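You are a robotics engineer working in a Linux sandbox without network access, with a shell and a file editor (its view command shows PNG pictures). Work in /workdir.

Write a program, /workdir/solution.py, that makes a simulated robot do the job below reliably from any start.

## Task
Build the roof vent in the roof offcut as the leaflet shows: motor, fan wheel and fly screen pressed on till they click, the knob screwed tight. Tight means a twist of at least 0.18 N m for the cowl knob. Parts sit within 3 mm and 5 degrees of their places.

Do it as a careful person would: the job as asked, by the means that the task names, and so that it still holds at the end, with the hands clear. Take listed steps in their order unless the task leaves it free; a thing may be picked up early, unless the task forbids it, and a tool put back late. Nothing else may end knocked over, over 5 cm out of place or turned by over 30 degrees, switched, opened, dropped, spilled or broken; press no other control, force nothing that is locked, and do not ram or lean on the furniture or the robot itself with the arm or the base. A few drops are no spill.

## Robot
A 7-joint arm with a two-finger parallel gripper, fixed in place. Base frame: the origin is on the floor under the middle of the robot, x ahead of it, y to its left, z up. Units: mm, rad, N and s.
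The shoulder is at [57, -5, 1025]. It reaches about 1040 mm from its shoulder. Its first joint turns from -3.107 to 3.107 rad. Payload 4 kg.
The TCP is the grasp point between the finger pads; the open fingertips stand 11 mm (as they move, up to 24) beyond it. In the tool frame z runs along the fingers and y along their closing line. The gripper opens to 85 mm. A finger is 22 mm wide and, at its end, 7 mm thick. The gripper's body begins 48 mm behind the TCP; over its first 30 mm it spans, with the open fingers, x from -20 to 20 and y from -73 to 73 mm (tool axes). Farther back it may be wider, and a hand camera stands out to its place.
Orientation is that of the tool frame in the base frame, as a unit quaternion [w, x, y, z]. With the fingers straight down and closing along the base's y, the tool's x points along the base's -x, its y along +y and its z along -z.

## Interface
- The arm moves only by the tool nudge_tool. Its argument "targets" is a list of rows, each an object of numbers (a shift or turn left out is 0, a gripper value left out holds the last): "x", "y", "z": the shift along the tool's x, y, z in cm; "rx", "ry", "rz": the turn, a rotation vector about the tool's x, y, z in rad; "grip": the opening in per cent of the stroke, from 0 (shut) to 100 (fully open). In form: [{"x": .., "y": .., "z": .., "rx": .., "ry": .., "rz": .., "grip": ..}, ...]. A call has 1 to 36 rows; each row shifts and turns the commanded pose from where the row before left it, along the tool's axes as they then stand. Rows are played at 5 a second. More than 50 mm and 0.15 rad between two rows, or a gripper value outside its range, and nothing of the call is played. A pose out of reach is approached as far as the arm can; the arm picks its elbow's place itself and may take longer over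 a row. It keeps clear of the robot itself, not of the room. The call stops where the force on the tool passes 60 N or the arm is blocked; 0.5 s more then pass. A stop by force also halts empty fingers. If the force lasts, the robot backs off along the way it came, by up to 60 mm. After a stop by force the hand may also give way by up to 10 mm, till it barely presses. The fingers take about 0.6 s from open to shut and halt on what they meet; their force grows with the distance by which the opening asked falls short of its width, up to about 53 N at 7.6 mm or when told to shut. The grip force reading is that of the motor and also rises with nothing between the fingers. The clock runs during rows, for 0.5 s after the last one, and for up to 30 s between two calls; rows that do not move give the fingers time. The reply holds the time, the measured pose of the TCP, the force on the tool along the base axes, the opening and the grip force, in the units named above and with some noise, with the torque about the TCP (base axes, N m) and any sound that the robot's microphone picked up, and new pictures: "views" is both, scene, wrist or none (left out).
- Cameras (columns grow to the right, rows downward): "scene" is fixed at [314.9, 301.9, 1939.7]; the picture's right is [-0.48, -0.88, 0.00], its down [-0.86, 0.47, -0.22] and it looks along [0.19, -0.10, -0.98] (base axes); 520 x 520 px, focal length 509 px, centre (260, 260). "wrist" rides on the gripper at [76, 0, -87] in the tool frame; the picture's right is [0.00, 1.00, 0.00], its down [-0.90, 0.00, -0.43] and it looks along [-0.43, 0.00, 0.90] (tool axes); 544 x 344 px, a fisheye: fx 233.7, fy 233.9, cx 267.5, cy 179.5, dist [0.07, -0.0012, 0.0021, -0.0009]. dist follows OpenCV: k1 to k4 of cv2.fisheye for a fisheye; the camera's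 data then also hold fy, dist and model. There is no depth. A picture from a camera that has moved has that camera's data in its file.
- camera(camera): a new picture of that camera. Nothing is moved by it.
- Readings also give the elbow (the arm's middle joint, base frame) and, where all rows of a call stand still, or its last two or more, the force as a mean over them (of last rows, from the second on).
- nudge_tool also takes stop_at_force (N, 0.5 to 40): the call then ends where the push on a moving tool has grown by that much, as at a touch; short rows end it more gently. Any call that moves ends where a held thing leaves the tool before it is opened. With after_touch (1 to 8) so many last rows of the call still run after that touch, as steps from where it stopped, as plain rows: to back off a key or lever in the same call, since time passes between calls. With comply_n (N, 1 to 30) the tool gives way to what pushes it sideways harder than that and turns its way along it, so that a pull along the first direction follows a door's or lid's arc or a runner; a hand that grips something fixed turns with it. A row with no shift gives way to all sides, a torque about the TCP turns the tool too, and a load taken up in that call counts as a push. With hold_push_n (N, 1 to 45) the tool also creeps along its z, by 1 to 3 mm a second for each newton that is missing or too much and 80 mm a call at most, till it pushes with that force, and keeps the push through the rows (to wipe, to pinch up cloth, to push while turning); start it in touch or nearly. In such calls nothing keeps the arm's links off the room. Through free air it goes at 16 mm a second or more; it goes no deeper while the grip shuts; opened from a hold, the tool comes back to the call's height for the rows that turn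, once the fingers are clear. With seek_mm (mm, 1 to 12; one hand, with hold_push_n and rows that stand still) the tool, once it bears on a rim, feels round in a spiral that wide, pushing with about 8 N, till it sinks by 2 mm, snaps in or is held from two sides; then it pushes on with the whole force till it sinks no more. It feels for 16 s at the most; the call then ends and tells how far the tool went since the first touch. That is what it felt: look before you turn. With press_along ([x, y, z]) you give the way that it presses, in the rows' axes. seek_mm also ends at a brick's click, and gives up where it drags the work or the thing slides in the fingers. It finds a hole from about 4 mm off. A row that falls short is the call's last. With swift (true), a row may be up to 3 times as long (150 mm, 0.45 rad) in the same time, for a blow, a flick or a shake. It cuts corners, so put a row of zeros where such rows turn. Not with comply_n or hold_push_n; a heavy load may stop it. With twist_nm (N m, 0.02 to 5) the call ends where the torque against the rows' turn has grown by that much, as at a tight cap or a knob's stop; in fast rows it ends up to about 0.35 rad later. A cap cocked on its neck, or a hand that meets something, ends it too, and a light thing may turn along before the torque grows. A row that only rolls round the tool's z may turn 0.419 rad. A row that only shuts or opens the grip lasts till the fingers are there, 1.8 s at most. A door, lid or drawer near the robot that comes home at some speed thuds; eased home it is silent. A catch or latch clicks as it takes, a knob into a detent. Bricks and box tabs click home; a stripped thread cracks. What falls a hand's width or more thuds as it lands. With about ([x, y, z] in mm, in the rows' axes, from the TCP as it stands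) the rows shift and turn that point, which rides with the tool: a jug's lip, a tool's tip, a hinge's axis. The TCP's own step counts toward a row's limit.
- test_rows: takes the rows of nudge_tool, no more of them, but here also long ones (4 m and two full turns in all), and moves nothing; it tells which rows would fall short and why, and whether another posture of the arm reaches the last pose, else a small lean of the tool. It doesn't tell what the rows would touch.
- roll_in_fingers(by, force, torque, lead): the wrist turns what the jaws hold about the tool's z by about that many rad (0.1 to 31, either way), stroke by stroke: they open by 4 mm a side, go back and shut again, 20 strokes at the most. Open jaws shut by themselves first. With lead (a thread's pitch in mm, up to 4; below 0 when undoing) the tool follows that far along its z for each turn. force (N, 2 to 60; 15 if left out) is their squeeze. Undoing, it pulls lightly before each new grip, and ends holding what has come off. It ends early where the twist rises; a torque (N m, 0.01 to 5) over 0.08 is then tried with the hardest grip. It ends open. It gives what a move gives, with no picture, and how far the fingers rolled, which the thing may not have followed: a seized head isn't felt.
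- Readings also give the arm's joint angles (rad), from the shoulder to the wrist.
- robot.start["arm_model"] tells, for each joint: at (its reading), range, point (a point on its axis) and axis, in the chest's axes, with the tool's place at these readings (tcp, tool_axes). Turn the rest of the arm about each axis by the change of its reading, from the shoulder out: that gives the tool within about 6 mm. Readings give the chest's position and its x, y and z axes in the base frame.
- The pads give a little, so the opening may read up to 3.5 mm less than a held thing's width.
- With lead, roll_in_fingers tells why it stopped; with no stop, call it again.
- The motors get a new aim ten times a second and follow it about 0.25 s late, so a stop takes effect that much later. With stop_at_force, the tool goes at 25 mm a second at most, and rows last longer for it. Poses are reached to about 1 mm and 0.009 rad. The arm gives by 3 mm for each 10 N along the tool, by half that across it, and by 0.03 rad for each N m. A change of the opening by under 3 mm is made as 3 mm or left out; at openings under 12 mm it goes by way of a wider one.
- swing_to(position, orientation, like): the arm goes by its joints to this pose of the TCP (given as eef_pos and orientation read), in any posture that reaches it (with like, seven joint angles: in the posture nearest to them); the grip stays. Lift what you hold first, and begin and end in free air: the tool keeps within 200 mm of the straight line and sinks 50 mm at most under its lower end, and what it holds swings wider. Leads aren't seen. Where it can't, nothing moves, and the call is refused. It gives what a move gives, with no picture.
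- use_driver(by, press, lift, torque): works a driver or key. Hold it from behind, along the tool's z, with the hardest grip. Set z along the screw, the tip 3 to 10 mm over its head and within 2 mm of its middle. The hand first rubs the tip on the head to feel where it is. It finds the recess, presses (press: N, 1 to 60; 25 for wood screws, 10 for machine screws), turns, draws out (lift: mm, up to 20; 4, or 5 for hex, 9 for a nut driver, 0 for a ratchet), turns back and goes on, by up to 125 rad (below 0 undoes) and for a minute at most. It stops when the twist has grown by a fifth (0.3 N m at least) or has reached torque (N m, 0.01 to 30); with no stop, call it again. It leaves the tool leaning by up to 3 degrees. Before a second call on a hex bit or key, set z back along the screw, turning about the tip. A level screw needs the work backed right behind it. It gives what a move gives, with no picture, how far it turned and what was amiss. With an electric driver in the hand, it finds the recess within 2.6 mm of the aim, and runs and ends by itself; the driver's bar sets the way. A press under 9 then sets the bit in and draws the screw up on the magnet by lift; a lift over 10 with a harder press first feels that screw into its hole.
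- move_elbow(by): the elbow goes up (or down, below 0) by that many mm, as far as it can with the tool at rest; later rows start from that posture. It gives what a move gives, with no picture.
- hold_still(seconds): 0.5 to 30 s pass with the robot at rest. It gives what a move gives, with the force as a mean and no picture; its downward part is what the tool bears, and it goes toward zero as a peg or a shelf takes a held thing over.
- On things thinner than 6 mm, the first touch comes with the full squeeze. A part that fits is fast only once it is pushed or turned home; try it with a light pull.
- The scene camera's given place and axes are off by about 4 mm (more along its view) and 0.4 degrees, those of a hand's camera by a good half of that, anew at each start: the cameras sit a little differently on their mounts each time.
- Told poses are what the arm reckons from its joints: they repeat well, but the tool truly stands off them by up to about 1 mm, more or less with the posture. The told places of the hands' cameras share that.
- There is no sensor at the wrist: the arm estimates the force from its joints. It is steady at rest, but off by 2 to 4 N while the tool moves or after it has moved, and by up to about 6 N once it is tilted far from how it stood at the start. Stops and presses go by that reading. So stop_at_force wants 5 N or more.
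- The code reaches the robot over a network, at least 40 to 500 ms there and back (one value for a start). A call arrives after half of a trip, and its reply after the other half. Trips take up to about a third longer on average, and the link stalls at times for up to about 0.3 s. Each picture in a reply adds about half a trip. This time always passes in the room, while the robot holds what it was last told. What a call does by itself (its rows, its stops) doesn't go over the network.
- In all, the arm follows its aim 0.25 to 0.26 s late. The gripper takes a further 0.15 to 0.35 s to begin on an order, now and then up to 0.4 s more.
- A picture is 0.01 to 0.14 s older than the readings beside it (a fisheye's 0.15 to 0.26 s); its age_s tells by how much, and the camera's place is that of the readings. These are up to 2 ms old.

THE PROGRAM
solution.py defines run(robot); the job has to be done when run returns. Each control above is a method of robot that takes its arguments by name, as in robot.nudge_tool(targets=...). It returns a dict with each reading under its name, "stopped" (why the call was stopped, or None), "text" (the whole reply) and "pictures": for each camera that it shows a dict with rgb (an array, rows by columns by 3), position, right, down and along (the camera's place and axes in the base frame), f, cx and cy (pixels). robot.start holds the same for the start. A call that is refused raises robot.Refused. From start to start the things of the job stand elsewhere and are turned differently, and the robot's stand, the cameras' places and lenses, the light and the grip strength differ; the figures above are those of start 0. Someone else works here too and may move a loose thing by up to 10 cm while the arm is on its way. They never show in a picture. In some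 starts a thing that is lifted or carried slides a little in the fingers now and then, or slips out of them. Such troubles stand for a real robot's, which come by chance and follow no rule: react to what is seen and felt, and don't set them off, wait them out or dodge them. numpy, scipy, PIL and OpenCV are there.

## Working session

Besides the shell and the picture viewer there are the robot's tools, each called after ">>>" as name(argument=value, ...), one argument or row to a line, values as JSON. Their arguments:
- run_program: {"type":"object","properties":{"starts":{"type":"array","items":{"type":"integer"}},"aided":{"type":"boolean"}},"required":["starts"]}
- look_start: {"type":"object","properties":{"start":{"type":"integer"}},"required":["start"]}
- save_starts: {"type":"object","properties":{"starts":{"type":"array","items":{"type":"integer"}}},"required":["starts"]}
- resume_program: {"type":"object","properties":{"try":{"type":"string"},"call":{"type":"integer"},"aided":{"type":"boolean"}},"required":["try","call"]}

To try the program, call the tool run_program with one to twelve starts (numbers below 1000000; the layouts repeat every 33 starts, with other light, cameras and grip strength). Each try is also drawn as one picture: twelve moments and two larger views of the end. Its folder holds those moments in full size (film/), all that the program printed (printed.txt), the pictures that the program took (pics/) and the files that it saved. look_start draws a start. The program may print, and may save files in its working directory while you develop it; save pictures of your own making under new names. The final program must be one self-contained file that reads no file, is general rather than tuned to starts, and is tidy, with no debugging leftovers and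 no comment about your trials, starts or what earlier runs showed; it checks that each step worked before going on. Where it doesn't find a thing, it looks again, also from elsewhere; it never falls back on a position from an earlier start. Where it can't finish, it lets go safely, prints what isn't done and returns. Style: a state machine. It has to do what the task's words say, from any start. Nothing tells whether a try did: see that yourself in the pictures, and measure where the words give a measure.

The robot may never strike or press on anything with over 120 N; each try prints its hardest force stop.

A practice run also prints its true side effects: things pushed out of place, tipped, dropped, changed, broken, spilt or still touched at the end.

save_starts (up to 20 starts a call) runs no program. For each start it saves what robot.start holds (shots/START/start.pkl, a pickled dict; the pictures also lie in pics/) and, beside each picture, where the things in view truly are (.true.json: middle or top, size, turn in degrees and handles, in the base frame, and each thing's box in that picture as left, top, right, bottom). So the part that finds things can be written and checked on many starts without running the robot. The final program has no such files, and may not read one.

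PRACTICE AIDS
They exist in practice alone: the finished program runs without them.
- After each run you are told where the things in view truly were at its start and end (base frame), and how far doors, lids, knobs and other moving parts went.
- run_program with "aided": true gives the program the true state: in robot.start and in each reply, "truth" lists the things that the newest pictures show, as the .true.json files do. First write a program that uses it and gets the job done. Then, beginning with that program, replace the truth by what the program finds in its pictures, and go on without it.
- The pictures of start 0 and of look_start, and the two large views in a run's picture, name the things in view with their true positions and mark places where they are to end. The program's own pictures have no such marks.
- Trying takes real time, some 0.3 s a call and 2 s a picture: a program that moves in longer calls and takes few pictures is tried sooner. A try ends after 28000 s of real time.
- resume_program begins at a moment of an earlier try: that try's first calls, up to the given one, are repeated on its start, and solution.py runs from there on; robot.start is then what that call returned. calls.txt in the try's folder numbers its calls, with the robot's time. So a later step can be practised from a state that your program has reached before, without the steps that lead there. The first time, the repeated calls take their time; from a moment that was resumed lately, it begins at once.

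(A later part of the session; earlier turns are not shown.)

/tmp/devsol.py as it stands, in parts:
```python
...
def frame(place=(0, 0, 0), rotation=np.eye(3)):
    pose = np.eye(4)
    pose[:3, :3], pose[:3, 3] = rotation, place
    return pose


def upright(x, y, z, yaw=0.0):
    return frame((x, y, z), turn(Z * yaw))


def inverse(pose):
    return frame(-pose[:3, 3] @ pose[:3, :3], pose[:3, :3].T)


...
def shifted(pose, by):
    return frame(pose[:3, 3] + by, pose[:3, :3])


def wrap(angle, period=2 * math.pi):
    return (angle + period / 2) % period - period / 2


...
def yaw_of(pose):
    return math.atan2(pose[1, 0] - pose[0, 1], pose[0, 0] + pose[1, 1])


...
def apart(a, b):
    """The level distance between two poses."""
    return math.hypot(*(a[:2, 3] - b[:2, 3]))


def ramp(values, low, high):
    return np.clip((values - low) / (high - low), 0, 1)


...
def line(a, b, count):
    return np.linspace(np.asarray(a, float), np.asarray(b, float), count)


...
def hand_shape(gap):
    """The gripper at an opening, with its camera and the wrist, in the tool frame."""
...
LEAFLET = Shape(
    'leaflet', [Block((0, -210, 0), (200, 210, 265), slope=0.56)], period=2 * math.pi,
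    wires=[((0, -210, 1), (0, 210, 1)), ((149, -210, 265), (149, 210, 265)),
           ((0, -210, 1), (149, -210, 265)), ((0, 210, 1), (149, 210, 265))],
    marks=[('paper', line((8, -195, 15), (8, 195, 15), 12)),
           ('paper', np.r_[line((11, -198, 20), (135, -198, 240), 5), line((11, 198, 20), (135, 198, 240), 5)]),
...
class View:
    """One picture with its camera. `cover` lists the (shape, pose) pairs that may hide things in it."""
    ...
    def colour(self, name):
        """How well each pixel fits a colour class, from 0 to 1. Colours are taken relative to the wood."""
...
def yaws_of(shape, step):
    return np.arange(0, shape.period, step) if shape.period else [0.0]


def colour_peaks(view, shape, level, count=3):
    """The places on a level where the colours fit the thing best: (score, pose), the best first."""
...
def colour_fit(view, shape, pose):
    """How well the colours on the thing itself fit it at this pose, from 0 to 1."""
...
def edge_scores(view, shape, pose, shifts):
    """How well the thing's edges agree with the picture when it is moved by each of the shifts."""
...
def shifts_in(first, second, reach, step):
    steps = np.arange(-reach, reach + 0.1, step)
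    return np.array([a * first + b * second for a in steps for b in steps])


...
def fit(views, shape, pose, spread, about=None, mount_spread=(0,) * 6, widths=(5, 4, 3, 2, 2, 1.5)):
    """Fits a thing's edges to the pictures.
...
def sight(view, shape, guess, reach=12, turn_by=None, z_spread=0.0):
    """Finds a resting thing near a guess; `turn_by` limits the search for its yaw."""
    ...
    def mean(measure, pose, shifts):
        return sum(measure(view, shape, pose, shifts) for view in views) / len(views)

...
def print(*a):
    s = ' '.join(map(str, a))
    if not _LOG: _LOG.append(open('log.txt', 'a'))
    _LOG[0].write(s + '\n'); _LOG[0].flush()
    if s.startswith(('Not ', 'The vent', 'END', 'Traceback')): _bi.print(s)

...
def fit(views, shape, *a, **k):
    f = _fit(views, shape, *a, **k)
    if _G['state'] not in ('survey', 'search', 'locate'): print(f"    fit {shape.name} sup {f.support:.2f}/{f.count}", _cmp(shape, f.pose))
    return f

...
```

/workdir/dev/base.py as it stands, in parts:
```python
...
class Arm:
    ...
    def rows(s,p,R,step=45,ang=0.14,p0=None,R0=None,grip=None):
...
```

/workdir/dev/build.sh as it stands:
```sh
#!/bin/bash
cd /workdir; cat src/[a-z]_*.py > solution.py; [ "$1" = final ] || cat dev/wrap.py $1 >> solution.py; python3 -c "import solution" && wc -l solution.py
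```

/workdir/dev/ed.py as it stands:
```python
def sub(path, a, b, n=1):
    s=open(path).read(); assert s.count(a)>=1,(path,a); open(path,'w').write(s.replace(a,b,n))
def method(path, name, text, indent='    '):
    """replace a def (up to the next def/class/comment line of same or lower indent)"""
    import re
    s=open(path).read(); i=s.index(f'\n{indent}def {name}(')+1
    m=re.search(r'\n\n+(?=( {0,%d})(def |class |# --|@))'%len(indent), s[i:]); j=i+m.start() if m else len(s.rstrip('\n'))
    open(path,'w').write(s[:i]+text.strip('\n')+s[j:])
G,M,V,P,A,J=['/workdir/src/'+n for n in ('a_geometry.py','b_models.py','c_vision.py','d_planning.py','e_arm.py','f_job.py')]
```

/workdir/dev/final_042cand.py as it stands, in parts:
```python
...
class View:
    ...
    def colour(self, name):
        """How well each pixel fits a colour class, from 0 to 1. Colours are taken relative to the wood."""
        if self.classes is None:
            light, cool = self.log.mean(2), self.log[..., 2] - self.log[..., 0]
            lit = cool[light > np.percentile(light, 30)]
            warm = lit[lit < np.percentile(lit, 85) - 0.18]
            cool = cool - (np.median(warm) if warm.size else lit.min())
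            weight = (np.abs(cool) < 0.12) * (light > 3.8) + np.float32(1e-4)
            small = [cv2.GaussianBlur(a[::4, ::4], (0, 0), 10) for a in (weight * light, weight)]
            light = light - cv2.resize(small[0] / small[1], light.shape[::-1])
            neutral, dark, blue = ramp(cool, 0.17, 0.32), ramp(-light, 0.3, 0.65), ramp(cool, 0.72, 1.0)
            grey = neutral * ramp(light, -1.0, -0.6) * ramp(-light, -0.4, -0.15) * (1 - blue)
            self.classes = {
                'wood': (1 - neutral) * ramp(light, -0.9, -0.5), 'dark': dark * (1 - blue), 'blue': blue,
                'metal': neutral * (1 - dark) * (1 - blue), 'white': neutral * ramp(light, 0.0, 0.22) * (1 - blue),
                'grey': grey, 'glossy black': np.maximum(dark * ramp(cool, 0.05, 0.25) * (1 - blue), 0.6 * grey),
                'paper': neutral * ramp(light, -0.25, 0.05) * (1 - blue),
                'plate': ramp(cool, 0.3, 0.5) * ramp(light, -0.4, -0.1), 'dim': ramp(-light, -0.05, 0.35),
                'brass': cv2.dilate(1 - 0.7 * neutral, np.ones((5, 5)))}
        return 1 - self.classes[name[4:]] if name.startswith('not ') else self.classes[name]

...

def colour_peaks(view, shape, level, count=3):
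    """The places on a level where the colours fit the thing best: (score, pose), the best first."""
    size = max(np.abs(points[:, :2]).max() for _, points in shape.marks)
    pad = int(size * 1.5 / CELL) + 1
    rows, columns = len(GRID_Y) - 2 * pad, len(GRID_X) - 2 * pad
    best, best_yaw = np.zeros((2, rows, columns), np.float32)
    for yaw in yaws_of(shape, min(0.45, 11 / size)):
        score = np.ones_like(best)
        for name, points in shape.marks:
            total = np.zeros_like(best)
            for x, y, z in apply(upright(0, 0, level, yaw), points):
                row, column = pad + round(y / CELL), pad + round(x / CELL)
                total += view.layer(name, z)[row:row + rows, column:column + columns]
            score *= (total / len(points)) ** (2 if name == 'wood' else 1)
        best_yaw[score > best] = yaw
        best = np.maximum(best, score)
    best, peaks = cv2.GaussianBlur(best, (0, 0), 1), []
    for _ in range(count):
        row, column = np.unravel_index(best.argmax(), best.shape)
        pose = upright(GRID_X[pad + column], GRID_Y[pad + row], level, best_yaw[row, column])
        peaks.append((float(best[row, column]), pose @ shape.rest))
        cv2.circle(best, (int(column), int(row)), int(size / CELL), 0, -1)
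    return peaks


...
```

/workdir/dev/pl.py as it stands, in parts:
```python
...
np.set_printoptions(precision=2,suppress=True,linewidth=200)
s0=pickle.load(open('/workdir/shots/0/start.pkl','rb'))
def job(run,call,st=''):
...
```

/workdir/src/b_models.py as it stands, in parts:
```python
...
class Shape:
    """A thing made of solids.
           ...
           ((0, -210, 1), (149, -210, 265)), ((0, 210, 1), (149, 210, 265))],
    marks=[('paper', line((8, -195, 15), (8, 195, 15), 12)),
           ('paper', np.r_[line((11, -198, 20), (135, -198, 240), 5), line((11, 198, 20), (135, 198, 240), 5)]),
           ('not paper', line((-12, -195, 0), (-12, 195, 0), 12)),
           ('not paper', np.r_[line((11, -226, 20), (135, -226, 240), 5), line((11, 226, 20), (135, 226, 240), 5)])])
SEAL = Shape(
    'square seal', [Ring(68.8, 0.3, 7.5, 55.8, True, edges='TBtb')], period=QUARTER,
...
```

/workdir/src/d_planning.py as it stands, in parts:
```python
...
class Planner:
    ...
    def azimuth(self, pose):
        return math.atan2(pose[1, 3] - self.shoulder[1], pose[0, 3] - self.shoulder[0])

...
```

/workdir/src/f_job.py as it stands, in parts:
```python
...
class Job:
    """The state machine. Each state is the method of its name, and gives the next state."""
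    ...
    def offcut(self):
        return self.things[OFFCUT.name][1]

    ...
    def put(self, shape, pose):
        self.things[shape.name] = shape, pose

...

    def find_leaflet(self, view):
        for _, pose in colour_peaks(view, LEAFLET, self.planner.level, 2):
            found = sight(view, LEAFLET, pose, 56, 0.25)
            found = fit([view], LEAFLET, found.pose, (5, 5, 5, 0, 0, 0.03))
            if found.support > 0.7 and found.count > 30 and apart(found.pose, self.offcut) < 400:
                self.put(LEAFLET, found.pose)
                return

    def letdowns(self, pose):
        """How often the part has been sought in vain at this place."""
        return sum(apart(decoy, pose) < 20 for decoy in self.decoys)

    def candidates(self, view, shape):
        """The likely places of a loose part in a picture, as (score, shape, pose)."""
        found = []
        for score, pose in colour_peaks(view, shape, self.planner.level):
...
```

```bash
cd /workdir && cat > dev/leafbench.py <<'EOF'
import sys,glob,json,pickle,os,math,numpy as np,cv2,multiprocessing as mp
os.system('cat /workdir/src/[a-z]_*.py > /tmp/cleansol.py'); sys.path.insert(0,'/tmp'); import cleansol as S
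cv2.setNumThreads(1)
OFF={}
for f in glob.glob('/workdir/shots/*/pics/000_scene.true.json')+glob.glob('/workdir/shots/*/pics/000_wrist.true.json'):
    for t in json.load(open(f))['things']:
        if t['name']=='roof offcut': OFF[int(f.split('/')[3])%33]=t['centre']
def load(f):
    p=json.load(open(f[:-4]+'.json')); p['rgb']=cv2.imread(f)[...,::-1].copy(); return p
def survey_files(d):
    fs=sorted(glob.glob(d+'/pics/*.png')); out=[d+'/pics/000_scene.png']; fs=[f for f in fs if '/000_' not in f]
    while len(fs)>1 and 'scene' in fs[0] and 'wrist' in fs[1]: out+=fs[:2]; fs=fs[2:]
    return out
def runs():
    seen={}
    for d in sorted(glob.glob('/workdir/runs/*_start*')):
        if os.path.exists(d+'/pics/000_scene.png') and len(survey_files(d))>1 and int(d.split('/')[-1][:3])>=12 and not glob.glob(d+'/s0*_approach.pkl')[:0]:
            if os.path.exists(d+'/log.txt') and not os.path.exists(d+'/s0000_unwind.pkl'): continue
            seen[int(d.split('start')[-1])]=d
    return seen
def one(a):
    n,d=a; off=np.array(OFF[n%33]); rows=[]
    for f in survey_files(d):
        v=S.View(load(f))
        if 'wrist' in f: v.cover=[(S.hand_shape(85), v.told@S.inverse(CAM))]
        for sc,pose in S.colour_peaks(v,S.LEAFLET,850,3):
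            fo=S.sight(v,S.LEAFLET,pose,56,0.25); fo=S.fit([v],S.LEAFLET,fo.pose,(5,5,5,0,0,0.03))
            rows.append((n,os.path.basename(f)[:-4],sc,fo.support,fo.count,S.colour_fit(v,S.LEAFLET,fo.pose),*(fo.pose[:2,3]-off[:2]),math.degrees(S.yaw_of(fo.pose))))
    return rows
CAM=S.frame((76,0,-87),np.array([[0,1,0],[-.9026,0,-.4305],[-.4305,0,.9026]]).T)
if __name__=='__main__':
    r=runs(); print(len(OFF),len(r))
    with mp.Pool(2) as p: rows=sum(p.map(one,list(r.items()),1),[])
    pickle.dump(rows,open('/tmp/leaf.pkl','wb'))
EOF
export OMP_NUM_THREADS=1 OPENBLAS_NUM_THREADS=1; time timeout 570 python3 dev/leafbench.py
```

```text
31 116multiprocessing.pool.RemoteTraceback: 
"""
Traceback (most recent call last):
  File "/workdir/dev/leafbench.py", line 22, in one
    n,d=a; off=np.array(OFF[n%33]); rows=[]
                        ~~~^^^^^^
KeyError: 21
"""

The above exception was the direct cause of the following exception:

Traceback (most recent call last):
  File "/workdir/dev/leafbench.py", line 33, in <module>
    with mp.Pool(2) as p: rows=sum(p.map(one,list(r.items()),1),[])
                                   ~~~~~^^^^^^^^^^^^^^^^^^^^^^^
KeyError: 21

real	4m7.514s
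user	7m47.726s
sys	0m4.192s
```

```bash
cd /workdir && python3 - <<'EOF'
exec(open('/workdir/dev/ed.py').read())
sub('/workdir/dev/leafbench.py', "def load(f):", """for f in sorted(glob.glob('/workdir/runs/*/v005.pkl')):
    n=int(f.split('start')[-1].split('/')[0])%33
    if n not in OFF:
        t=pickle.load(open(f,'rb'))['truth'].get('roof offcut')
        if t: OFF[n]=t['centre']
def load(f):""")
EOF
export OMP_NUM_THREADS=1 OPENBLAS_NUM_THREADS=1; time timeout 570 python3 dev/leafbench.py; python3 - <<'EOF'
import pickle,numpy as np
rows=pickle.load(open('/tmp/leaf.pkl','rb'))
good=[r for r in rows if abs(r[8])<12 and np.hypot(r[6]-160,r[7])<110]; bad=[r for r in rows if r not in good]
print(len(good),len(bad))
for k in ('scene','wrist'):
    g=np.array([r[2:] for r in good if k in r[1]]); print(k,len(g)); print(np.percentile(g,[0,5,25,50,75,100],axis=0).round(2))
print('bad with support>0.6')
for r in sorted(bad,key=lambda r:-r[3]):
    if r[3]>0.62 and r[4]>25 and np.hypot(r[6],r[7])<450: print(r[0],r[1],np.round(r[2:],2))
EOF
```

```text
33 116
316 848
scene 235
[[ 2.1000e-01  6.2000e-01  3.9000e+01  1.2000e-01  1.1396e+02 -7.4280e+01
  -2.1600e+00]
 [ 3.5000e-01  8.8000e-01  4.9000e+01  2.4000e-01  1.1821e+02 -1.3040e+01
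  -9.9000e-01]
 [ 6.5000e-01  1.0000e+00  5.6000e+01  4.1000e-01  1.2914e+02 -5.3800e+00
  -2.7000e-01]
 [ 8.5000e-01  1.0000e+00  5.6000e+01  7.7000e-01  1.3564e+02 -6.0000e-02
   3.0000e-02]
 [ 9.2000e-01  1.0000e+00  5.6000e+01  8.4000e-01  1.4133e+02  6.7000e+00
   2.5000e-01]
 [ 9.7000e-01  1.0000e+00  5.6000e+01  9.3000e-01  1.4988e+02  9.6810e+01
   2.3400e+00]]
wrist 81
[[ 1.2000e-01  8.1000e-01  1.7000e+01  0.0000e+00  1.0897e+02 -2.5650e+01
  -1.9100e+00]
 [ 1.6000e-01  9.2000e-01  2.1000e+01  1.3000e-01  1.2303e+02 -8.1300e+00
  -9.9000e-01]
 [ 2.4000e-01  1.0000e+00  2.5000e+01  2.4000e-01  1.3330e+02 -1.5100e+00
  -2.2000e-01]
 [ 3.0000e-01  1.0000e+00  2.6000e+01  3.4000e-01  1.3804e+02  1.2500e+00
   3.0000e-02]
 [ 3.9000e-01  1.0000e+00  2.9000e+01  4.1000e-01  1.4052e+02  3.3000e+00
   2.5000e-01]
 [ 8.4000e-01  1.0000e+00  4.2000e+01  9.4000e-01  1.4688e+02  9.4690e+01
   2.4600e+00]]
bad with support>0.6
224 007_scene [ 0.86  1.   56.    0.71 91.92 83.6  43.99]
224 008_wrist [  0.27   1.    26.     0.25 106.58  85.34  44.06]
1016 000_scene [  0.46   1.    56.     0.29 111.84  90.82  44.13]
1016 006_scene [  0.45   1.    56.     0.29 111.86  90.91  44.13]
1016 011_wrist [  0.79   1.    39.     0.7  103.87  82.33  44.38]
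224 000_scene [ 0.76  0.98 56.    0.6  91.93 83.61 43.99]
1016 010_scene [  0.41   0.93  56.     0.21 112.03  91.12  44.02]
238 014_scene [2.6000e-01 9.1000e-01 5.6000e+01 5.0000e-02 1.3619e+02 1.3819e+02
 1.7952e+02]
1039 007_wrist [ 2.7000e-01  8.5000e-01  2.6000e+01  2.2000e-01  3.0231e+02 -1.1424e+02
  1.1905e+02]
1021 000_scene [   0.34    0.79   56.      0.   -145.18 -100.14    0.93]
1023 006_scene [  0.3    0.79  56.     0.22 -79.27  98.07  -1.12]
211 007_wrist [  0.33   0.77  31.     0.44 328.33 -95.14 120.56]
244 000_scene [ 2.2000e-01  7.7000e-01  5.6000e+01  2.0000e-01 -1.1330e+01  2.6109e+02
  1.5781e+02]
1023 000_scene [  0.3    0.77  56.     0.24 -79.27  98.02  -0.8 ]
1045 000_scene [ 3.4000e-01  7.5000e-01  5.6000e+01  3.0000e-02  6.0750e+01  1.0686e+02
 -1.7820e+02]
1045 007_scene [ 4.1000e-01  7.5000e-01  5.6000e+01  3.0000e-02  6.1670e+01  1.0705e+02
 -1.7797e+02]
1007 007_wrist [ 2.8000e-01  7.3000e-01  3.0000e+01  3.2000e-01  3.4182e+02 -1.2192e+02
  1.1278e+02]
1033 006_scene [ 2.4000e-01  7.3000e-01  5.6000e+01  2.2000e-01  1.8482e+02  3.1987e+02
 -1.3637e+02]
166 006_scene [ 3.1000e-01  7.1000e-01  5.6000e+01  1.0000e-01 -9.8490e+01  1.6086e+02
  2.3000e-01]
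244 011_scene [ 2.2000e-01  7.1000e-01  5.6000e+01  1.8000e-01 -1.1050e+01  2.6177e+02
  1.5786e+02]
1041 011_scene [ 1.8000e-01  7.1000e-01  5.6000e+01  1.2000e-01  1.7274e+02  2.1372e+02
 -1.6676e+02]
1041 015_scene [ 1.9000e-01  7.1000e-01  5.6000e+01  1.5000e-01  1.7340e+02  2.1257e+02
 -1.6700e+02]
1041 019_scene [ 1.8000e-01  7.1000e-01  5.6000e+01  1.5000e-01  1.7133e+02  2.1536e+02
 -1.6641e+02]
1001 007_wrist [ 1.5000e-01  7.1000e-01  3.4000e+01  5.0000e-02 -6.8100e+00  1.4788e+02
  1.7370e+02]
145 008_wrist [ 3.2000e-01  7.0000e-01  3.3000e+01  3.7000e-01  3.3827e+02 -1.0883e+02
  1.1630e+02]
141 000_scene [ 3.0000e-01  7.0000e-01  5.6000e+01  0.0000e+00 -1.1790e+02  1.0362e+02
  8.0000e-02]
141 006_scene [ 3.0000e-01  7.0000e-01  5.6000e+01  0.0000e+00 -1.1806e+02  1.0384e+02
  6.0000e-02]
200 000_scene [ 2.2000e-01  7.0000e-01  5.6000e+01  1.6000e-01  1.9275e+02  2.9048e+02
 -1.4035e+02]
200 007_scene [ 2.2000e-01  7.0000e-01  5.6000e+01  1.6000e-01  1.9252e+02  2.9028e+02
 -1.4028e+02]
204 006_scene [  0.34   0.7   56.     0.28 -85.94  98.83  -0.41]
241 000_scene [  0.43   0.7   56.     0.3  -96.49 -96.67   8.58]
241 006_scene [  0.43   0.7   56.     0.33 -93.41 -93.75   5.4 ]
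249 007_scene [ 2.8000e-01  7.0000e-01  5.6000e+01  1.7000e-01  2.5989e+02  2.6452e+02
 -1.3670e+02]
1041 000_scene [ 1.8000e-01  7.0000e-01  5.6000e+01  1.1000e-01  1.7171e+02  2.1521e+02
 -1.6646e+02]
1041 007_scene [ 1.8000e-01  7.0000e-01  5.6000e+01  1.4000e-01  1.7276e+02  2.1376e+02
 -1.6679e+02]
244 008_wrist [  0.35   0.69  26.     0.33 314.98 -77.15 127.29]
214 007_wrist [ 1.7000e-01  6.9000e-01  2.9000e+01  1.0000e-02  5.2530e+01  4.3448e+02
 -8.2000e-01]
1036 007_wrist [   0.34    0.69   32.      0.35  333.33 -106.14  117.38]
231 008_wrist [ 2.3000e-01  6.8000e-01  2.8000e+01  2.0000e-02 -2.4443e+02  3.0505e+02
  1.6448e+02]
232 007_scene [ 2.1000e-01  6.8000e-01  5.6000e+01  1.2000e-01  1.0470e+02  2.8491e+02
 -1.7710e+02]
1043 006_scene [   0.26    0.68   56.      0.   -108.39 -103.75    0.44]
216 007_wrist [ 3.2000e-01  6.8000e-01  3.1000e+01  9.0000e-02 -2.7842e+02  3.1160e+02
 -1.7960e+02]
1040 008_wrist [ 3.0000e-01  6.8000e-01  3.1000e+01  2.9000e-01  3.3405e+02 -9.2140e+01
  1.2042e+02]
138 012_wrist [ 2.3000e-01  6.7000e-01  3.9000e+01  9.0000e-02 -9.1550e+01  1.0291e+02
 -1.2700e+00]
224 008_wrist [ 9.0000e-02  6.7000e-01  3.0000e+01  0.0000e+00 -1.2795e+02 -9.6500e+00
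  9.6250e+01]
202 000_scene [   0.33    0.66   56.      0.   -124.24   84.16   -0.7 ]
214 006_scene [  0.3    0.66  56.     0.25 -90.19  94.94   1.46]
225 000_scene [  0.33   0.66  56.     0.29 -76.77 111.94   1.39]
227 000_scene [  0.34   0.66  56.     0.27 -89.79  99.39  -0.66]
242 000_scene [  0.35   0.66  56.     0.24 -94.52  96.54   3.38]
1000 006_scene [ 2.5000e-01  6.6000e-01  5.6000e+01  1.8000e-01  2.0540e+02  2.8527e+02
 -1.3737e+02]
1024 000_scene [ 2.2000e-01  6.6000e-01  5.6000e+01  2.1000e-01 -3.7300e+00  2.2517e+02
  1.6007e+02]
1035 000_scene [  0.37   0.66  56.     0.18 -87.11  96.71   0.13]
1041 007_scene [ 3.4000e-01  6.6000e-01  5.6000e+01  9.0000e-02  5.3400e+01 -9.1350e+01
  1.6936e+02]
138 008_wrist [ 1.7000e-01  6.6000e-01  2.9000e+01  1.6000e-01  3.0836e+02  1.8279e+02
 -9.9830e+01]
200 008_wrist [ 2.0000e-01  6.4000e-01  2.8000e+01  1.0000e-02  2.4539e+02 -2.1035e+02
  7.8280e+01]
202 006_scene [   0.33    0.64   56.      0.   -124.37   84.33   -0.65]
221 000_scene [ 2.5000e-01  6.4000e-01  5.6000e+01  1.0000e-01  9.4400e+01 -3.1696e+02
  1.6567e+02]
1006 007_wrist [ 2.6000e-01  6.4000e-01  2.8000e+01  2.8000e-01  2.9984e+02 -1.2234e+02
  1.1788e+02]
1019 000_scene [ 2.7000e-01  6.4000e-01  4.2000e+01  2.6000e-01  2.8565e+02  2.6229e+02
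 -6.8550e+01]
1031 000_scene [  0.26   0.64  56.     0.21 -73.81 108.03  -1.22]
1032 007_scene [ 3.0000e-01  6.4000e-01  5.6000e+01  2.0000e-02 -1.1546e+02  1.0201e+02
  4.3000e-01]
1023 007_wrist [ 1.7000e-01  6.3000e-01  3.0000e+01  2.0000e-02  1.4070e+02 -1.0140e+01
 -1.7948e+02]
248 000_scene [  0.32   0.63  49.     0.31 287.73 194.16 -91.28]
248 006_scene [  0.32   0.63  49.     0.32 287.72 194.13 -91.35]
214 000_scene [ 2.5000e-01  6.3000e-01  4.3000e+01  1.9000e-01  3.2171e+02 -2.4629e+02
  8.3500e+01]
138 007_scene [  0.29   0.62  56.     0.18 -88.04 -32.06  -1.49]
142 006_scene [ 3.1000e-01  6.2000e-01  5.6000e+01  2.8000e-01 -3.4119e+02 -5.4960e+01
  8.0000e-02]
205 000_scene [ 2.5000e-01  6.2000e-01  5.6000e+01  1.5000e-01  1.2049e+02  2.4818e+02
 -1.7630e+02]
214 007_wrist [ 1.7000e-01  6.2000e-01  4.0000e+01  1.2000e-01  2.4608e+02  2.4523e+02
 -1.4990e+02]
218 000_scene [ 3.1000e-01  6.2000e-01  5.6000e+01  1.4000e-01  1.1569e+02  1.2009e+02
 -1.6728e+02]
221 000_scene [   0.29    0.62   56.      0.   -138.07   65.14    0.33]
1022 000_scene [   0.27    0.62   56.      0.   -108.27  -95.82    0.46]
1022 006_scene [   0.29    0.62   56.      0.   -107.9   -95.8     0.51]
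1024 006_scene [ 2.2000e-01  6.2000e-01  5.6000e+01  2.1000e-01 -3.5400e+00  2.2532e+02
  1.6009e+02]
1042 000_scene [   0.31    0.62   48.      0.4   261.58 -228.03   85.79]
233 006_scene [ 2.0000e-01  6.2000e-01  3.7000e+01  1.6000e-01  1.9995e+02  2.9664e+02
 -9.6830e+01]
1019 007_wrist [ 1.7000e-01  6.2000e-01  3.7000e+01  1.0000e-01  5.2890e+01  1.7028e+02
 -1.7457e+02]
1041 016_wrist [ 9.0000e-02  6.2000e-01  2.9000e+01  1.0000e-02 -2.6618e+02  3.0380e+02
  1.0000e-01]
real	3m41.327s
user	7m11.617s
sys	0m4.208s
```

```bash
cd /workdir && python3 - <<'EOF'
import pickle,numpy as np,collections
np.set_printoptions(suppress=True,linewidth=200)
rows=pickle.load(open('/tmp/leaf.pkl','rb'))
def good(r): return (abs(r[8])<12 and np.hypot(r[6]-135,r[7])<110 and r[6]>100) or (r[0]%33==26 and abs(r[8]-44)<3)
by=collections.defaultdict(list)
for i,r in enumerate(rows): by[r[0]].append((i%3,r))
wrong=0
for n,rs in by.items():
    g=[(r[1],k,round(r[2],2),round(r[3],2),r[4]) for k,r in rs if good(r)]
    first=sorted({r[1] for k,r in rs})[:3]
    if not any(x[0] in first and x[3]>0.85 and x[4]>30 for x in g): print(n,len(rs)//3,g)
    order=first[1:]+first[:1]
    pick=next((r for v in order for k,r in rs if r[1]==v and k<2 and r[3]>0.7 and r[4]>30 and np.hypot(r[6],r[7])<400),None)
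    if pick and not good(pick): print('   OLD RULE WRONG',n,pick[1],np.round(pick[2:],2))
EOF
python3 - <<'EOF'
import cv2,numpy as np
a=[cv2.imread(f'/workdir/runs/{f}.png') for f in ('047_start1041/pics/007_scene','047_start1045/pics/007_scene')]
b=[cv2.resize(cv2.imread(f'/workdir/runs/{f}.png'),(520,329)) for f in ('047_start1041/pics/012_wrist','047_start1045/pics/008_wrist')]
cv2.imwrite('/tmp/leaf.png',np.vstack([np.hstack([cv2.resize(x,(520,520)) for x in a]),np.hstack(b)]))
EOF
```

```text
238 7 [('010_scene', 2, 0.24, 0.82, 56), ('011_wrist', 0, 0.64, 1.0, 34), ('015_wrist', 0, 0.3, 1.0, 25)]
1041 9 []
1045 3 []
   OLD RULE WRONG 1045 007_scene [   0.41    0.75   56.      0.03   61.67  107.05 -177.97]
```

View /tmp/leaf.png

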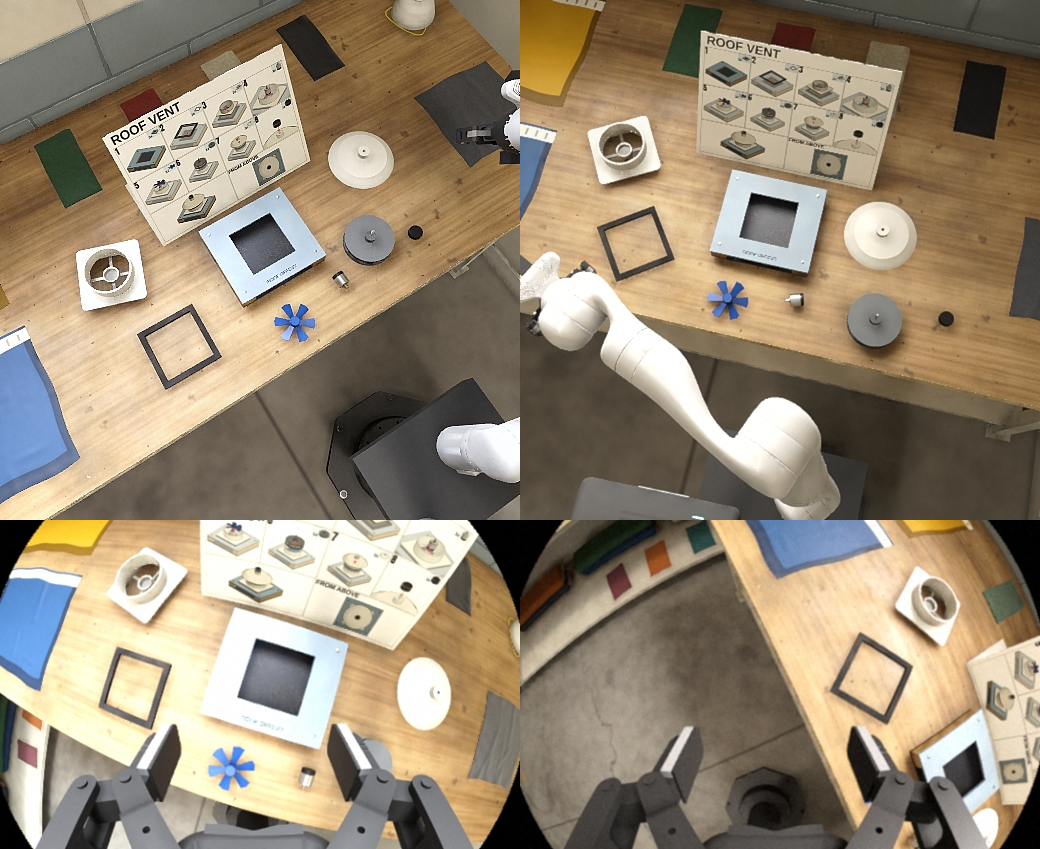

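```bash
cd /workdir && cat > dev/leaf2.py <<'EOF'
import sys; sys.path.insert(0,'/workdir/dev')
from leafbench import *
import collections
from cleansol import line,ramp
rows=pickle.load(open('/tmp/leaf.pkl','rb'))
TR=collections.defaultdict(list)
for r in rows:
    if r[3]>0.93 and r[4]>30 and 'wrist' not in r[1]: TR[r[0]%33].append(r[6:])
TR={k:np.median(v,0) for k,v in TR.items()}
def truth(n):
    x,y,a=TR[n%33]; o=OFF[n%33]; return S.upright(o[0]+x,o[1]+y,850,math.radians(a))
def face(z,ys): return np.array([(0.56*z,y,z) for y in ys])
inner=np.concatenate([face(z,np.linspace(-165,165,7)) for z in (45,115,185,230)])
rim=np.r_[line((8,-195,15),(8,195,15),8),line((11,-198,20),(135,-198,240),4),line((11,198,20),(135,198,240),4)]
outer=np.r_[line((11,-245,20),(135,-245,240),5),line((11,245,20),(135,245,240),5),face(305,np.linspace(-190,190,8))]
VAR={'old':S.LEAFLET.marks,
 'busy':[('print',inner),('not print',outer)],
 'busy2':[('print',inner),('print',inner),('not print',outer)],
 'busy+soft':[('print',inner),('pale',rim),('not print',outer)],
 'busy+soft2':[('print',inner),('pale',rim),('not print',outer),('not pale',outer)],
}
def classes(v):
    v.colour('wood'); light=v.log.mean(2)
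    rough=np.abs(light-cv2.GaussianBlur(light,(0,0),3))
    v.classes['print']=ramp(cv2.GaussianBlur(rough,(0,0),5),0.03,0.12)
    cool=v.log[...,2]-v.log[...,0]; lit=cool[light>np.percentile(light,30)]; warm=lit[lit<np.percentile(lit,85)-0.18]; cool=cool-(np.median(warm) if warm.size else lit.min())
    v.classes['pale']=ramp(cool,0.03,0.2)*(1-v.classes['dark'])*(1-v.classes['blue'])
def one(a):
    n,d=a; out=[]
    for f in survey_files(d)[1:2]+survey_files(d)[3:4]:
        v=S.View(load(f)); classes(v); T=truth(n); row={}
        for k,m in VAR.items():
            S.LEAFLET.marks=m; pk=S.colour_peaks(v,S.LEAFLET,850,2)
            row[k]=[(round(s,2),round(S.apart(p,T)),round(abs(S.wrap(S.yaw_of(p)-S.yaw_of(T))),2)) for s,p in pk]
        out.append((n,os.path.basename(f),row))
    return out
if __name__=='__main__':
    r=runs(); print(len(TR)); items=[(n,d) for n,d in r.items() if n>=1025 or n in (238,224,221,244,141,1016,1021,1023)]
    with mp.Pool(2) as p: res=sum(p.map(one,items,1),[])
    for k in VAR:
        ok=[x for x in res if x[2][k][0][1]<60 and x[2][k][0][2]<0.25]
        print(k,len(ok),len(res),[(x[0],x[1][:3],x[2][k]) for x in res if x not in ok][:7])
    v=S.View(load('/workdir/runs/047_start1041/pics/007_scene.png')); classes(v); w=S.View(load('/workdir/runs/047_start1045/pics/007_scene.png')); classes(w)
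    cv2.imwrite('/tmp/leaf.png',np.vstack([np.hstack([cv2.resize(u.classes[c]*255,(400,400)) for c in ('paper','pale','print')]) for u in (v,w)]))
EOF
export OMP_NUM_THREADS=1 OPENBLAS_NUM_THREADS=1; time timeout 570 python3 dev/leaf2.py
```

```text
33
old 30 35 [(238, '006', [(0.34, 399, 2.54), (0.21, 108, 3.12)]), (238, '010', [(0.33, 255, 0.05), (0.27, 530, 1.51)]), (1041, '007', [(0.34, 75, 3.09), (0.18, 205, 3.09)]), (1041, '011', [(0.34, 75, 3.09), (0.22, 256, 0.32)]), (1045, '007', [(0.41, 108, 3.12), (0.3, 480, 2.63)])]
busy 1 35 [(141, '006', [(0.64, 40, 2.65), (0.64, 411, 1.57)]), (221, '006', [(0.66, 82, 2.83), (0.64, 369, 1.08)]), (224, '007', [(0.71, 205, 3.06), (0.63, 262, 2.56)]), (238, '010', [(0.7, 153, 0.26), (0.68, 291, 1.94)]), (244, '007', [(0.69, 102, 0.67), (0.66, 196, 2.47)]), (244, '011', [(0.68, 77, 0.59), (0.68, 276, 3.0)]), (1016, '006', [(0.67, 230, 0.54), (0.64, 136, 2.43)])]
busy2 0 35 [(141, '006', [(0.52, 381, 2.25), (0.5, 87, 1.93)]), (221, '006', [(0.55, 54, 0.54), (0.49, 369, 1.08)]), (224, '007', [(0.61, 57, 2.74), (0.61, 262, 2.56)]), (238, '006', [(0.66, 61, 0.04), (0.61, 236, 3.09)]), (238, '010', [(0.59, 40, 2.92), (0.51, 291, 1.94)]), (244, '007', [(0.59, 78, 0.63), (0.57, 273, 3.0)]), (244, '011', [(0.58, 78, 0.63), (0.58, 273, 3.0)])]
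busy+soft 22 35 [(238, '006', [(0.39, 130, 1.76), (0.36, 217, 2.69)]), (238, '010', [(0.61, 72, 0.36), (0.45, 264, 2.43)]), (244, '007', [(0.6, 75, 0.13), (0.36, 376, 0.86)]), (244, '011', [(0.6, 82, 0.13), (0.43, 319, 2.19)]), (1016, '006', [(0.62, 124, 0.14), (0.38, 228, 1.25)]), (1016, '010', [(0.67, 237, 0.44), (0.51, 79, 0.05)]), (1026, '006', [(0.5, 82, 0.81), (0.43, 580, 3.1)])]
busy+soft2 26 35 [(238, '006', [(0.3, 227, 2.56), (0.27, 437, 1.25)]), (238, '010', [(0.37, 118, 3.09), (0.28, 240, 3.09)]), (244, '007', [(0.29, 106, 1.88), (0.27, 196, 2.61)]), (1016, '006', [(0.29, 198, 2.73), (0.25, 95, 2.38)]), (1016, '010', [(0.25, 95, 2.38), (0.25, 202, 2.69)]), (1029, '006', [(0.31, 65, 2.43), (0.2, 374, 1.76)]), (1031, '006', [(0.33, 64, 1.66), (0.21, 538, 0.58)])][ WARN:0@28.515] global loadsave.cpp:1063 imwrite_ Unsupported depth image for selected encoder is fallbacked to CV_8U.

real	0m28.667s
user	0m54.030s
sys	0m1.888s
```

View /tmp/leaf.png

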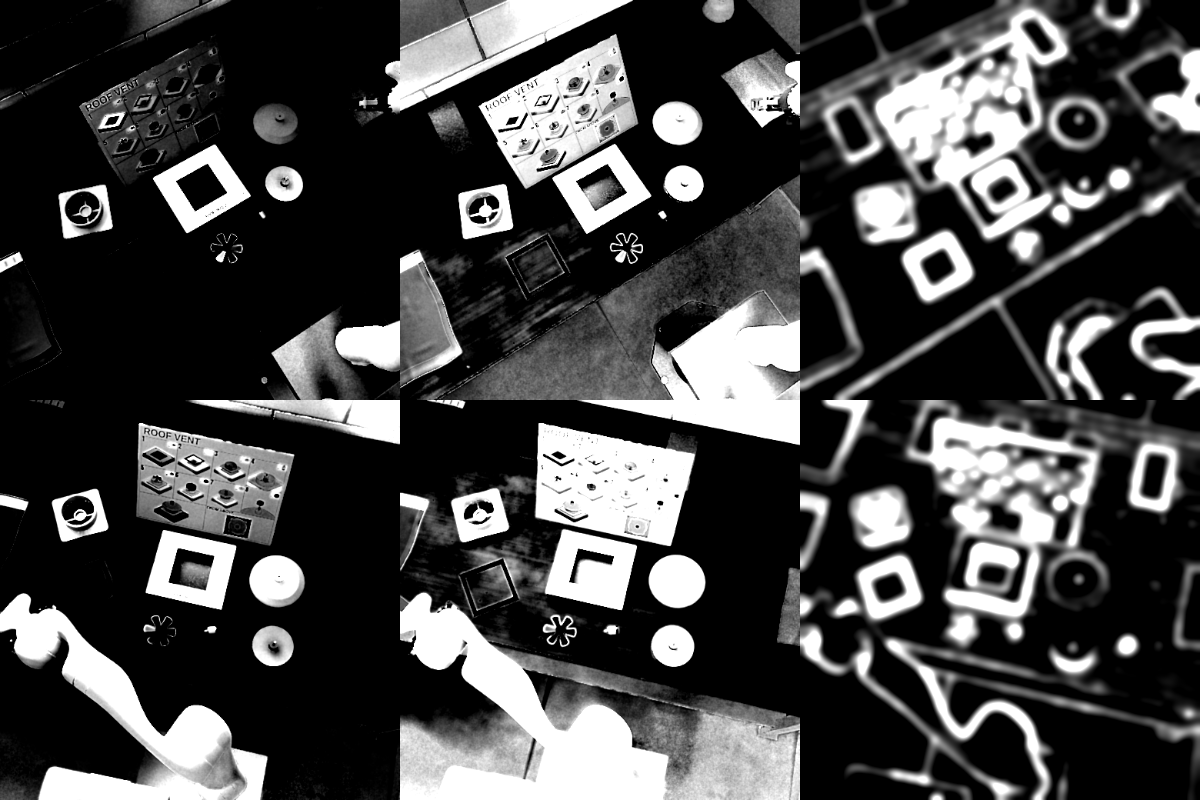

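```bash
cd /workdir && python3 - <<'EOF'
exec(open('/workdir/dev/ed.py').read())
sub(V,'def colour_peaks(view, shape, level, count=3):','def colour_peaks(view, shape, level, count=3, yaws=None):')
sub(V,'    for yaw in yaws_of(shape, min(0.45, 11 / size)):\n        score = np.ones_like(best)','    for yaw in yaws_of(shape, min(0.45, 11 / size)) if yaws is None else yaws:\n        score = np.ones_like(best)')
EOF
cat > dev/leaf3.py <<'EOF'
import sys; sys.path.insert(0,'/workdir/dev')
from leaf2 import *
OLD=list(S.LEAFLET.marks)
def ren(k): return [(n.replace('paper',k),p) for n,p in OLD]
VAR={k:ren(k) for k in ('paper','pale','mid','mid2','wide')}
VAR['wide+print']=ren('wide')+[('print',inner)]
VAR['pale+print']=ren('pale')+[('print',inner)]
def more(v):
    classes(v); light=v.log.mean(2)
    cool=v.log[...,2]-v.log[...,0]; lit=cool[light>np.percentile(light,30)]; warm=lit[lit<np.percentile(lit,85)-0.18]; cool=cool-(np.median(warm) if warm.size else lit.min())
    nd=(1-v.classes['dark'])*(1-v.classes['blue'])
    v.classes['mid']=ramp(cool,0.08,0.24)*nd; v.classes['wide']=ramp(cool,0.02,0.32)*nd
    v.classes['mid2']=(v.classes['pale']+v.classes['paper'])/2
def one(a):
    n,f=a
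    v=S.View(load(f)); more(v); T=truth(n); row={}; o=OFF[n%33]; az=math.atan2(o[1],o[0]-58)
    for k,m in VAR.items():
        S.LEAFLET.marks=m; pk=S.colour_peaks(v,S.LEAFLET,850,2,az+np.arange(-1.3,1.31,0.05))
        row[k]=[(round(s,2),round(S.apart(p,T)),round(abs(S.wrap(S.yaw_of(p)-S.yaw_of(T))),2)) for s,p in pk]
    return n,f,row
def files():
    items=[(n,survey_files(d)[1]) for n,d in runs().items()]
    return items+[(int(f.split('/')[3]),f) for f in glob.glob('/workdir/shots/*/pics/000_scene.png')]
if __name__=='__main__':
    with mp.Pool(2) as p: res=p.map(one,files(),1)
    for k in VAR:
        ok=[x for x in res if x[2][k][0][1]<60 and x[2][k][0][2]<0.25]
        print(k,len(ok),len(res),np.percentile([x[2][k][0][0]/x[2][k][1][0] for x in ok],[0,5,25]).round(2),[(x[0],x[1][-13:-10],x[2][k][0]) for x in res if x not in ok][:12])
EOF
export OMP_NUM_THREADS=1 OPENBLAS_NUM_THREADS=1; time timeout 570 python3 dev/leaf3.py
```

```text
paper 262 269 [1.11 1.33 1.97] [(209, '007', (0.33, 65, 0.21)), (237, '007', (0.31, 119, 1.28)), (238, '006', (0.23, 360, 1.27)), (1011, '007', (0.38, 73, 0.03)), (1015, '006', (0.32, 65, 0.3)), (1041, '007', (0.28, 229, 0.03)), (1045, '007', (0.33, 248, 0.11))]
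pale 257 269 [1.09 1.26 1.84] [(209, '007', (0.31, 65, 0.21)), (237, '007', (0.28, 122, 1.28)), (238, '006', (0.28, 247, 0.12)), (1011, '007', (0.33, 90, 0.17)), (1015, '006', (0.33, 202, 0.2)), (308, '000', (0.35, 600, 0.01)), (331, '000', (0.32, 44, 0.27)), (317, '000', (0.32, 78, 0.21)), (21, '000', (0.38, 210, 0.17)), (373, '000', (0.28, 72, 0.19)), (305, '000', (0.34, 106, 0.24)), (15, '000', (0.3, 59, 0.28))]
mid 255 269 [1.06 1.32 1.89] [(209, '007', (0.31, 65, 0.21)), (219, '007', (0.35, 209, 0.17)), (237, '007', (0.28, 122, 1.28)), (238, '006', (0.24, 384, 0.67)), (1011, '007', (0.33, 99, 0.22)), (1015, '006', (0.33, 202, 0.2)), (1041, '007', (0.34, 229, 0.03)), (308, '000', (0.32, 603, 0.01)), (331, '000', (0.32, 44, 0.27)), (317, '000', (0.31, 176, 0.14)), (21, '000', (0.38, 210, 0.17)), (373, '000', (0.28, 70, 0.19))]
mid2 262 269 [1.09 1.32 1.92] [(209, '007', (0.32, 65, 0.21)), (237, '007', (0.29, 122, 1.28)), (238, '006', (0.22, 247, 0.12)), (1011, '007', (0.33, 75, 0.03)), (1015, '006', (0.32, 202, 0.2)), (1024, '006', (0.27, 36, 0.27)), (1041, '007', (0.31, 229, 0.03))]
wide 256 269 [1.09 1.29 1.89] [(209, '007', (0.3, 65, 0.21)), (237, '007', (0.28, 122, 1.28)), (238, '006', (0.24, 247, 0.12)), (1011, '007', (0.31, 79, 0.03)), (1015, '006', (0.33, 202, 0.2)), (1024, '006', (0.29, 36, 0.27)), (1041, '007', (0.32, 229, 0.03)), (308, '000', (0.3, 603, 0.01)), (21, '000', (0.37, 210, 0.17)), (323, '000', (0.43, 60, 0.14)), (373, '000', (0.28, 70, 0.19)), (305, '000', (0.31, 103, 0.24))]
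wide+print 257 269 [1.12 1.52 2.29] [(140, '006', (0.25, 47, 0.31)), (209, '007', (0.23, 66, 0.21)), (232, '007', (0.2, 72, 0.17)), (237, '007', (0.11, 262, 0.17)), (238, '006', (0.14, 248, 0.12)), (1011, '007', (0.25, 99, 0.22)), (1015, '006', (0.2, 65, 0.3)), (1024, '006', (0.25, 36, 0.27)), (308, '000', (0.24, 79, 0.16)), (331, '000', (0.24, 57, 0.32)), (317, '000', (0.26, 78, 0.21)), (15, '000', (0.26, 59, 0.28))]
pale+print 257 269 [1.08 1.52 2.19] [(140, '006', (0.25, 47, 0.31)), (209, '007', (0.24, 65, 0.21)), (232, '007', (0.2, 72, 0.17)), (237, '007', (0.12, 262, 0.17)), (238, '006', (0.16, 248, 0.12)), (1011, '007', (0.26, 99, 0.22)), (1015, '006', (0.2, 65, 0.3)), (308, '000', (0.25, 80, 0.16)), (331, '000', (0.25, 44, 0.27)), (317, '000', (0.27, 78, 0.21)), (305, '000', (0.19, 103, 0.24)), (15, '000', (0.26, 59, 0.28))]
real	2m35.711s
user	4m47.350s
sys	0m16.430s
```

```bash
cd /workdir && cat > dev/leaf4.py <<'EOF'
import sys,time; sys.path.insert(0,'/workdir/dev')
from leaf3 import *
S.LEAFLET.marks=OLD
def one(a):
    n,f=a; t0=time.time()
    v=S.View(load(f)); T=truth(n); o=OFF[n%33]; az=math.atan2(o[1],o[0]-58); out=[]
    for yaw in az+np.arange(-1.2,1.21,0.035):
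        pose=S.upright(o[0],o[1],850,yaw)@S.frame(S.X*220)
        sh=S.shifts_in(pose[:3,0],pose[:3,1],200,5); sh=sh[np.abs(sh@pose[:3,0])<125]
        sc=S.edge_scores(v,S.LEAFLET,pose,sh); out.append((sc.max(),S.shifted(pose,sh[sc.argmax()])))
    out.sort(key=lambda e:-e[0]); res=[]
    for s,p in out[:6]:
        fo=S.fit([v],S.LEAFLET,p,(8,8,8,0,0,0.04)); res.append((round(float(s),2),round(fo.support,2),fo.count,round(S.apart(fo.pose,T)),round(abs(S.wrap(S.yaw_of(fo.pose)-S.yaw_of(T))),2)))
    wrong=max([s for s,p in out if S.apart(p,T)>60 or abs(S.wrap(S.yaw_of(p)-S.yaw_of(T)))>0.2])
    return n,f,res,wrong,time.time()-t0
if __name__=='__main__':
    with mp.Pool(2) as p: res=p.map(one,files(),1)
    pickle.dump(res,open('/tmp/leaf4.pkl','wb'))
    ok=[x for x in res if x[2][0][3]<30 and x[2][0][4]<0.1]
    print(len(ok),len(res),'t',np.mean([x[4] for x in res]))
    print('score',np.percentile([x[2][0][0] for x in ok],[0,5,25,50]),'support',np.percentile([x[2][0][1] for x in ok],[0,5,10,25,50]),'wrong',np.percentile([x[3] for x in res],[50,95,100]))
    for x in res:
        if x not in ok: print(x[0],x[1][-13:-10],x[2][:4])
EOF
export OMP_NUM_THREADS=1 OPENBLAS_NUM_THREADS=1; time timeout 570 python3 dev/leaf4.py
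```

```text
269 269 t 1.869333718345954
score [0.42 0.67 0.75 0.77] support [0.59 0.91 0.95 1.   1.  ] wrong [0.30954488 0.39020326 0.44542019]
real	4m12.183s
user	8m15.242s
sys	0m2.434s
```

```bash
cd /workdir && python3 - <<'EOF'
exec(open('/workdir/dev/ed.py').read())
sub(V,'def colour_peaks(view, shape, level, count=3, yaws=None):','def colour_peaks(view, shape, level, count=3):')
sub(V,'    for yaw in yaws_of(shape, min(0.45, 11 / size)) if yaws is None else yaws:','    for yaw in yaws_of(shape, min(0.45, 11 / size)):')
sub(V,"                'paper': neutral * ramp(light, -0.25, 0.05) * (1 - blue),\n","")
s=open(M).read(); i=s.index(",\n    marks=[('paper'"); j=s.index("SEAL = Shape("); open(M,'w').write(s[:i]+")\n"+s[j:])
method(J,'find_leaflet','''
    def find_leaflet(self, view):
        """Seeks the leaflet by its outline; it stands beyond the offcut, with its face toward the robot."""
        matches = []
        for yaw in self.planner.azimuth(self.offcut) + np.arange(-1.2, 1.21, 0.035):
            pose = upright(*self.offcut[:3, 3], yaw) @ frame(X * 220)
            shifts = shifts_in(pose[:3, 0], pose[:3, 1], 200, 5)
            shifts = shifts[np.abs(shifts @ pose[:3, 0]) < 125]
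            scores = edge_scores(view, LEAFLET, pose, shifts)
            matches.append((scores.max(), shifted(pose, shifts[scores.argmax()])))
        found = fit([view], LEAFLET, max(matches, key=lambda match: match[0])[1], (8, 8, 8, 0, 0, 0.04))
        agreement = edge_scores(view, LEAFLET, found.pose, np.zeros((1, 3)))[0]
        if found.support > 0.75 and found.count > 30 and agreement > 0.55:
            self.put(LEAFLET, found.pose)
''')
EOF
cat > dev/leaf5.py <<'EOF'
import sys,time,types; sys.path.insert(0,'/workdir/dev')
from leaf2 import *
s0=pickle.load(open('/workdir/shots/0/start.pkl','rb'))
def one(a):
    n,f=a; j=S.Job(types.SimpleNamespace(start=s0)); o=OFF[n%33]; T=truth(n)
    j.put(S.OFFCUT,S.upright(o[0]+3,o[1]-4,852,0)); v=S.View(load(f))
    if 'wrist' in f: v.cover=[(S.hand_shape(85), v.told@S.inverse(CAM))]
    got=[]; fit=S.fit
    def spy(*a,**k): got.append(fit(*a,**k)); return got[-1]
    S.fit=spy; j.find_leaflet(v); S.fit=fit; fo=got[-1]
    return n,os.path.basename(f)[:-4],'leaflet' in j.things,round(float(S.edge_scores(v,S.LEAFLET,fo.pose,np.zeros((1,3)))[0]),2),round(fo.support,2),fo.count,round(S.apart(fo.pose,T)),round(abs(S.wrap(S.yaw_of(fo.pose)-S.yaw_of(T))),2)
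if __name__=='__main__':
    items=[(n,f) for n,d in runs().items() for f in survey_files(d)[1:]]
    with mp.Pool(2) as p: res=p.map(one,items,1)
    pickle.dump(res,open('/tmp/leaf5.pkl','wb'))
    for k in ('scene','wrist'):
        rs=[r for r in res if k in r[1]]; right=lambda r:r[6]<30 and r[7]<0.1
        print(k,len(rs),'accepted',sum(r[2] for r in rs),'false',[r for r in rs if r[2] and not right(r)])
        print('  right but refused',[r for r in rs if right(r) and not r[2]][:8 if k=='scene' else 0])
        print('  best wrong',sorted([r for r in rs if not right(r) and r[5]>30],key=lambda r:-r[3])[:5])
    print('never',[n for n in {r[0] for r in res} if not any(r[2] for r in res if r[0]==n)])
EOF
grep -n "LEAFLET = " -A4 src/b_models.py; export OMP_NUM_THREADS=1 OPENBLAS_NUM_THREADS=1; time timeout 570 python3 dev/leaf5.py
```

```text
145:LEAFLET = Shape(
146-    'leaflet', [Block((0, -210, 0), (200, 210, 265), slope=0.56)], period=2 * math.pi,
147-    wires=[((0, -210, 1), (0, 210, 1)), ((149, -210, 265), (149, 210, 265)),
148-           ((0, -210, 1), (149, -210, 265)), ((0, 210, 1), (149, 210, 265))])
149-SEAL = Shape(
scene 136 accepted 135 false []
  right but refused [(237, '007_scene', False, 0.42, 0.68, 56, 10, 0.01)]
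  best wrong []
wrist 136 accepted 19 false []
  right but refused []
  best wrong []
never []
real	3m53.033s
user	7m36.544s
sys	0m2.429s
```

```bash
cd /workdir && dev/build.sh final && awk 'length>120' solution.py && cp solution.py dev/final_049.py
```

```text
1818 solution.py
```

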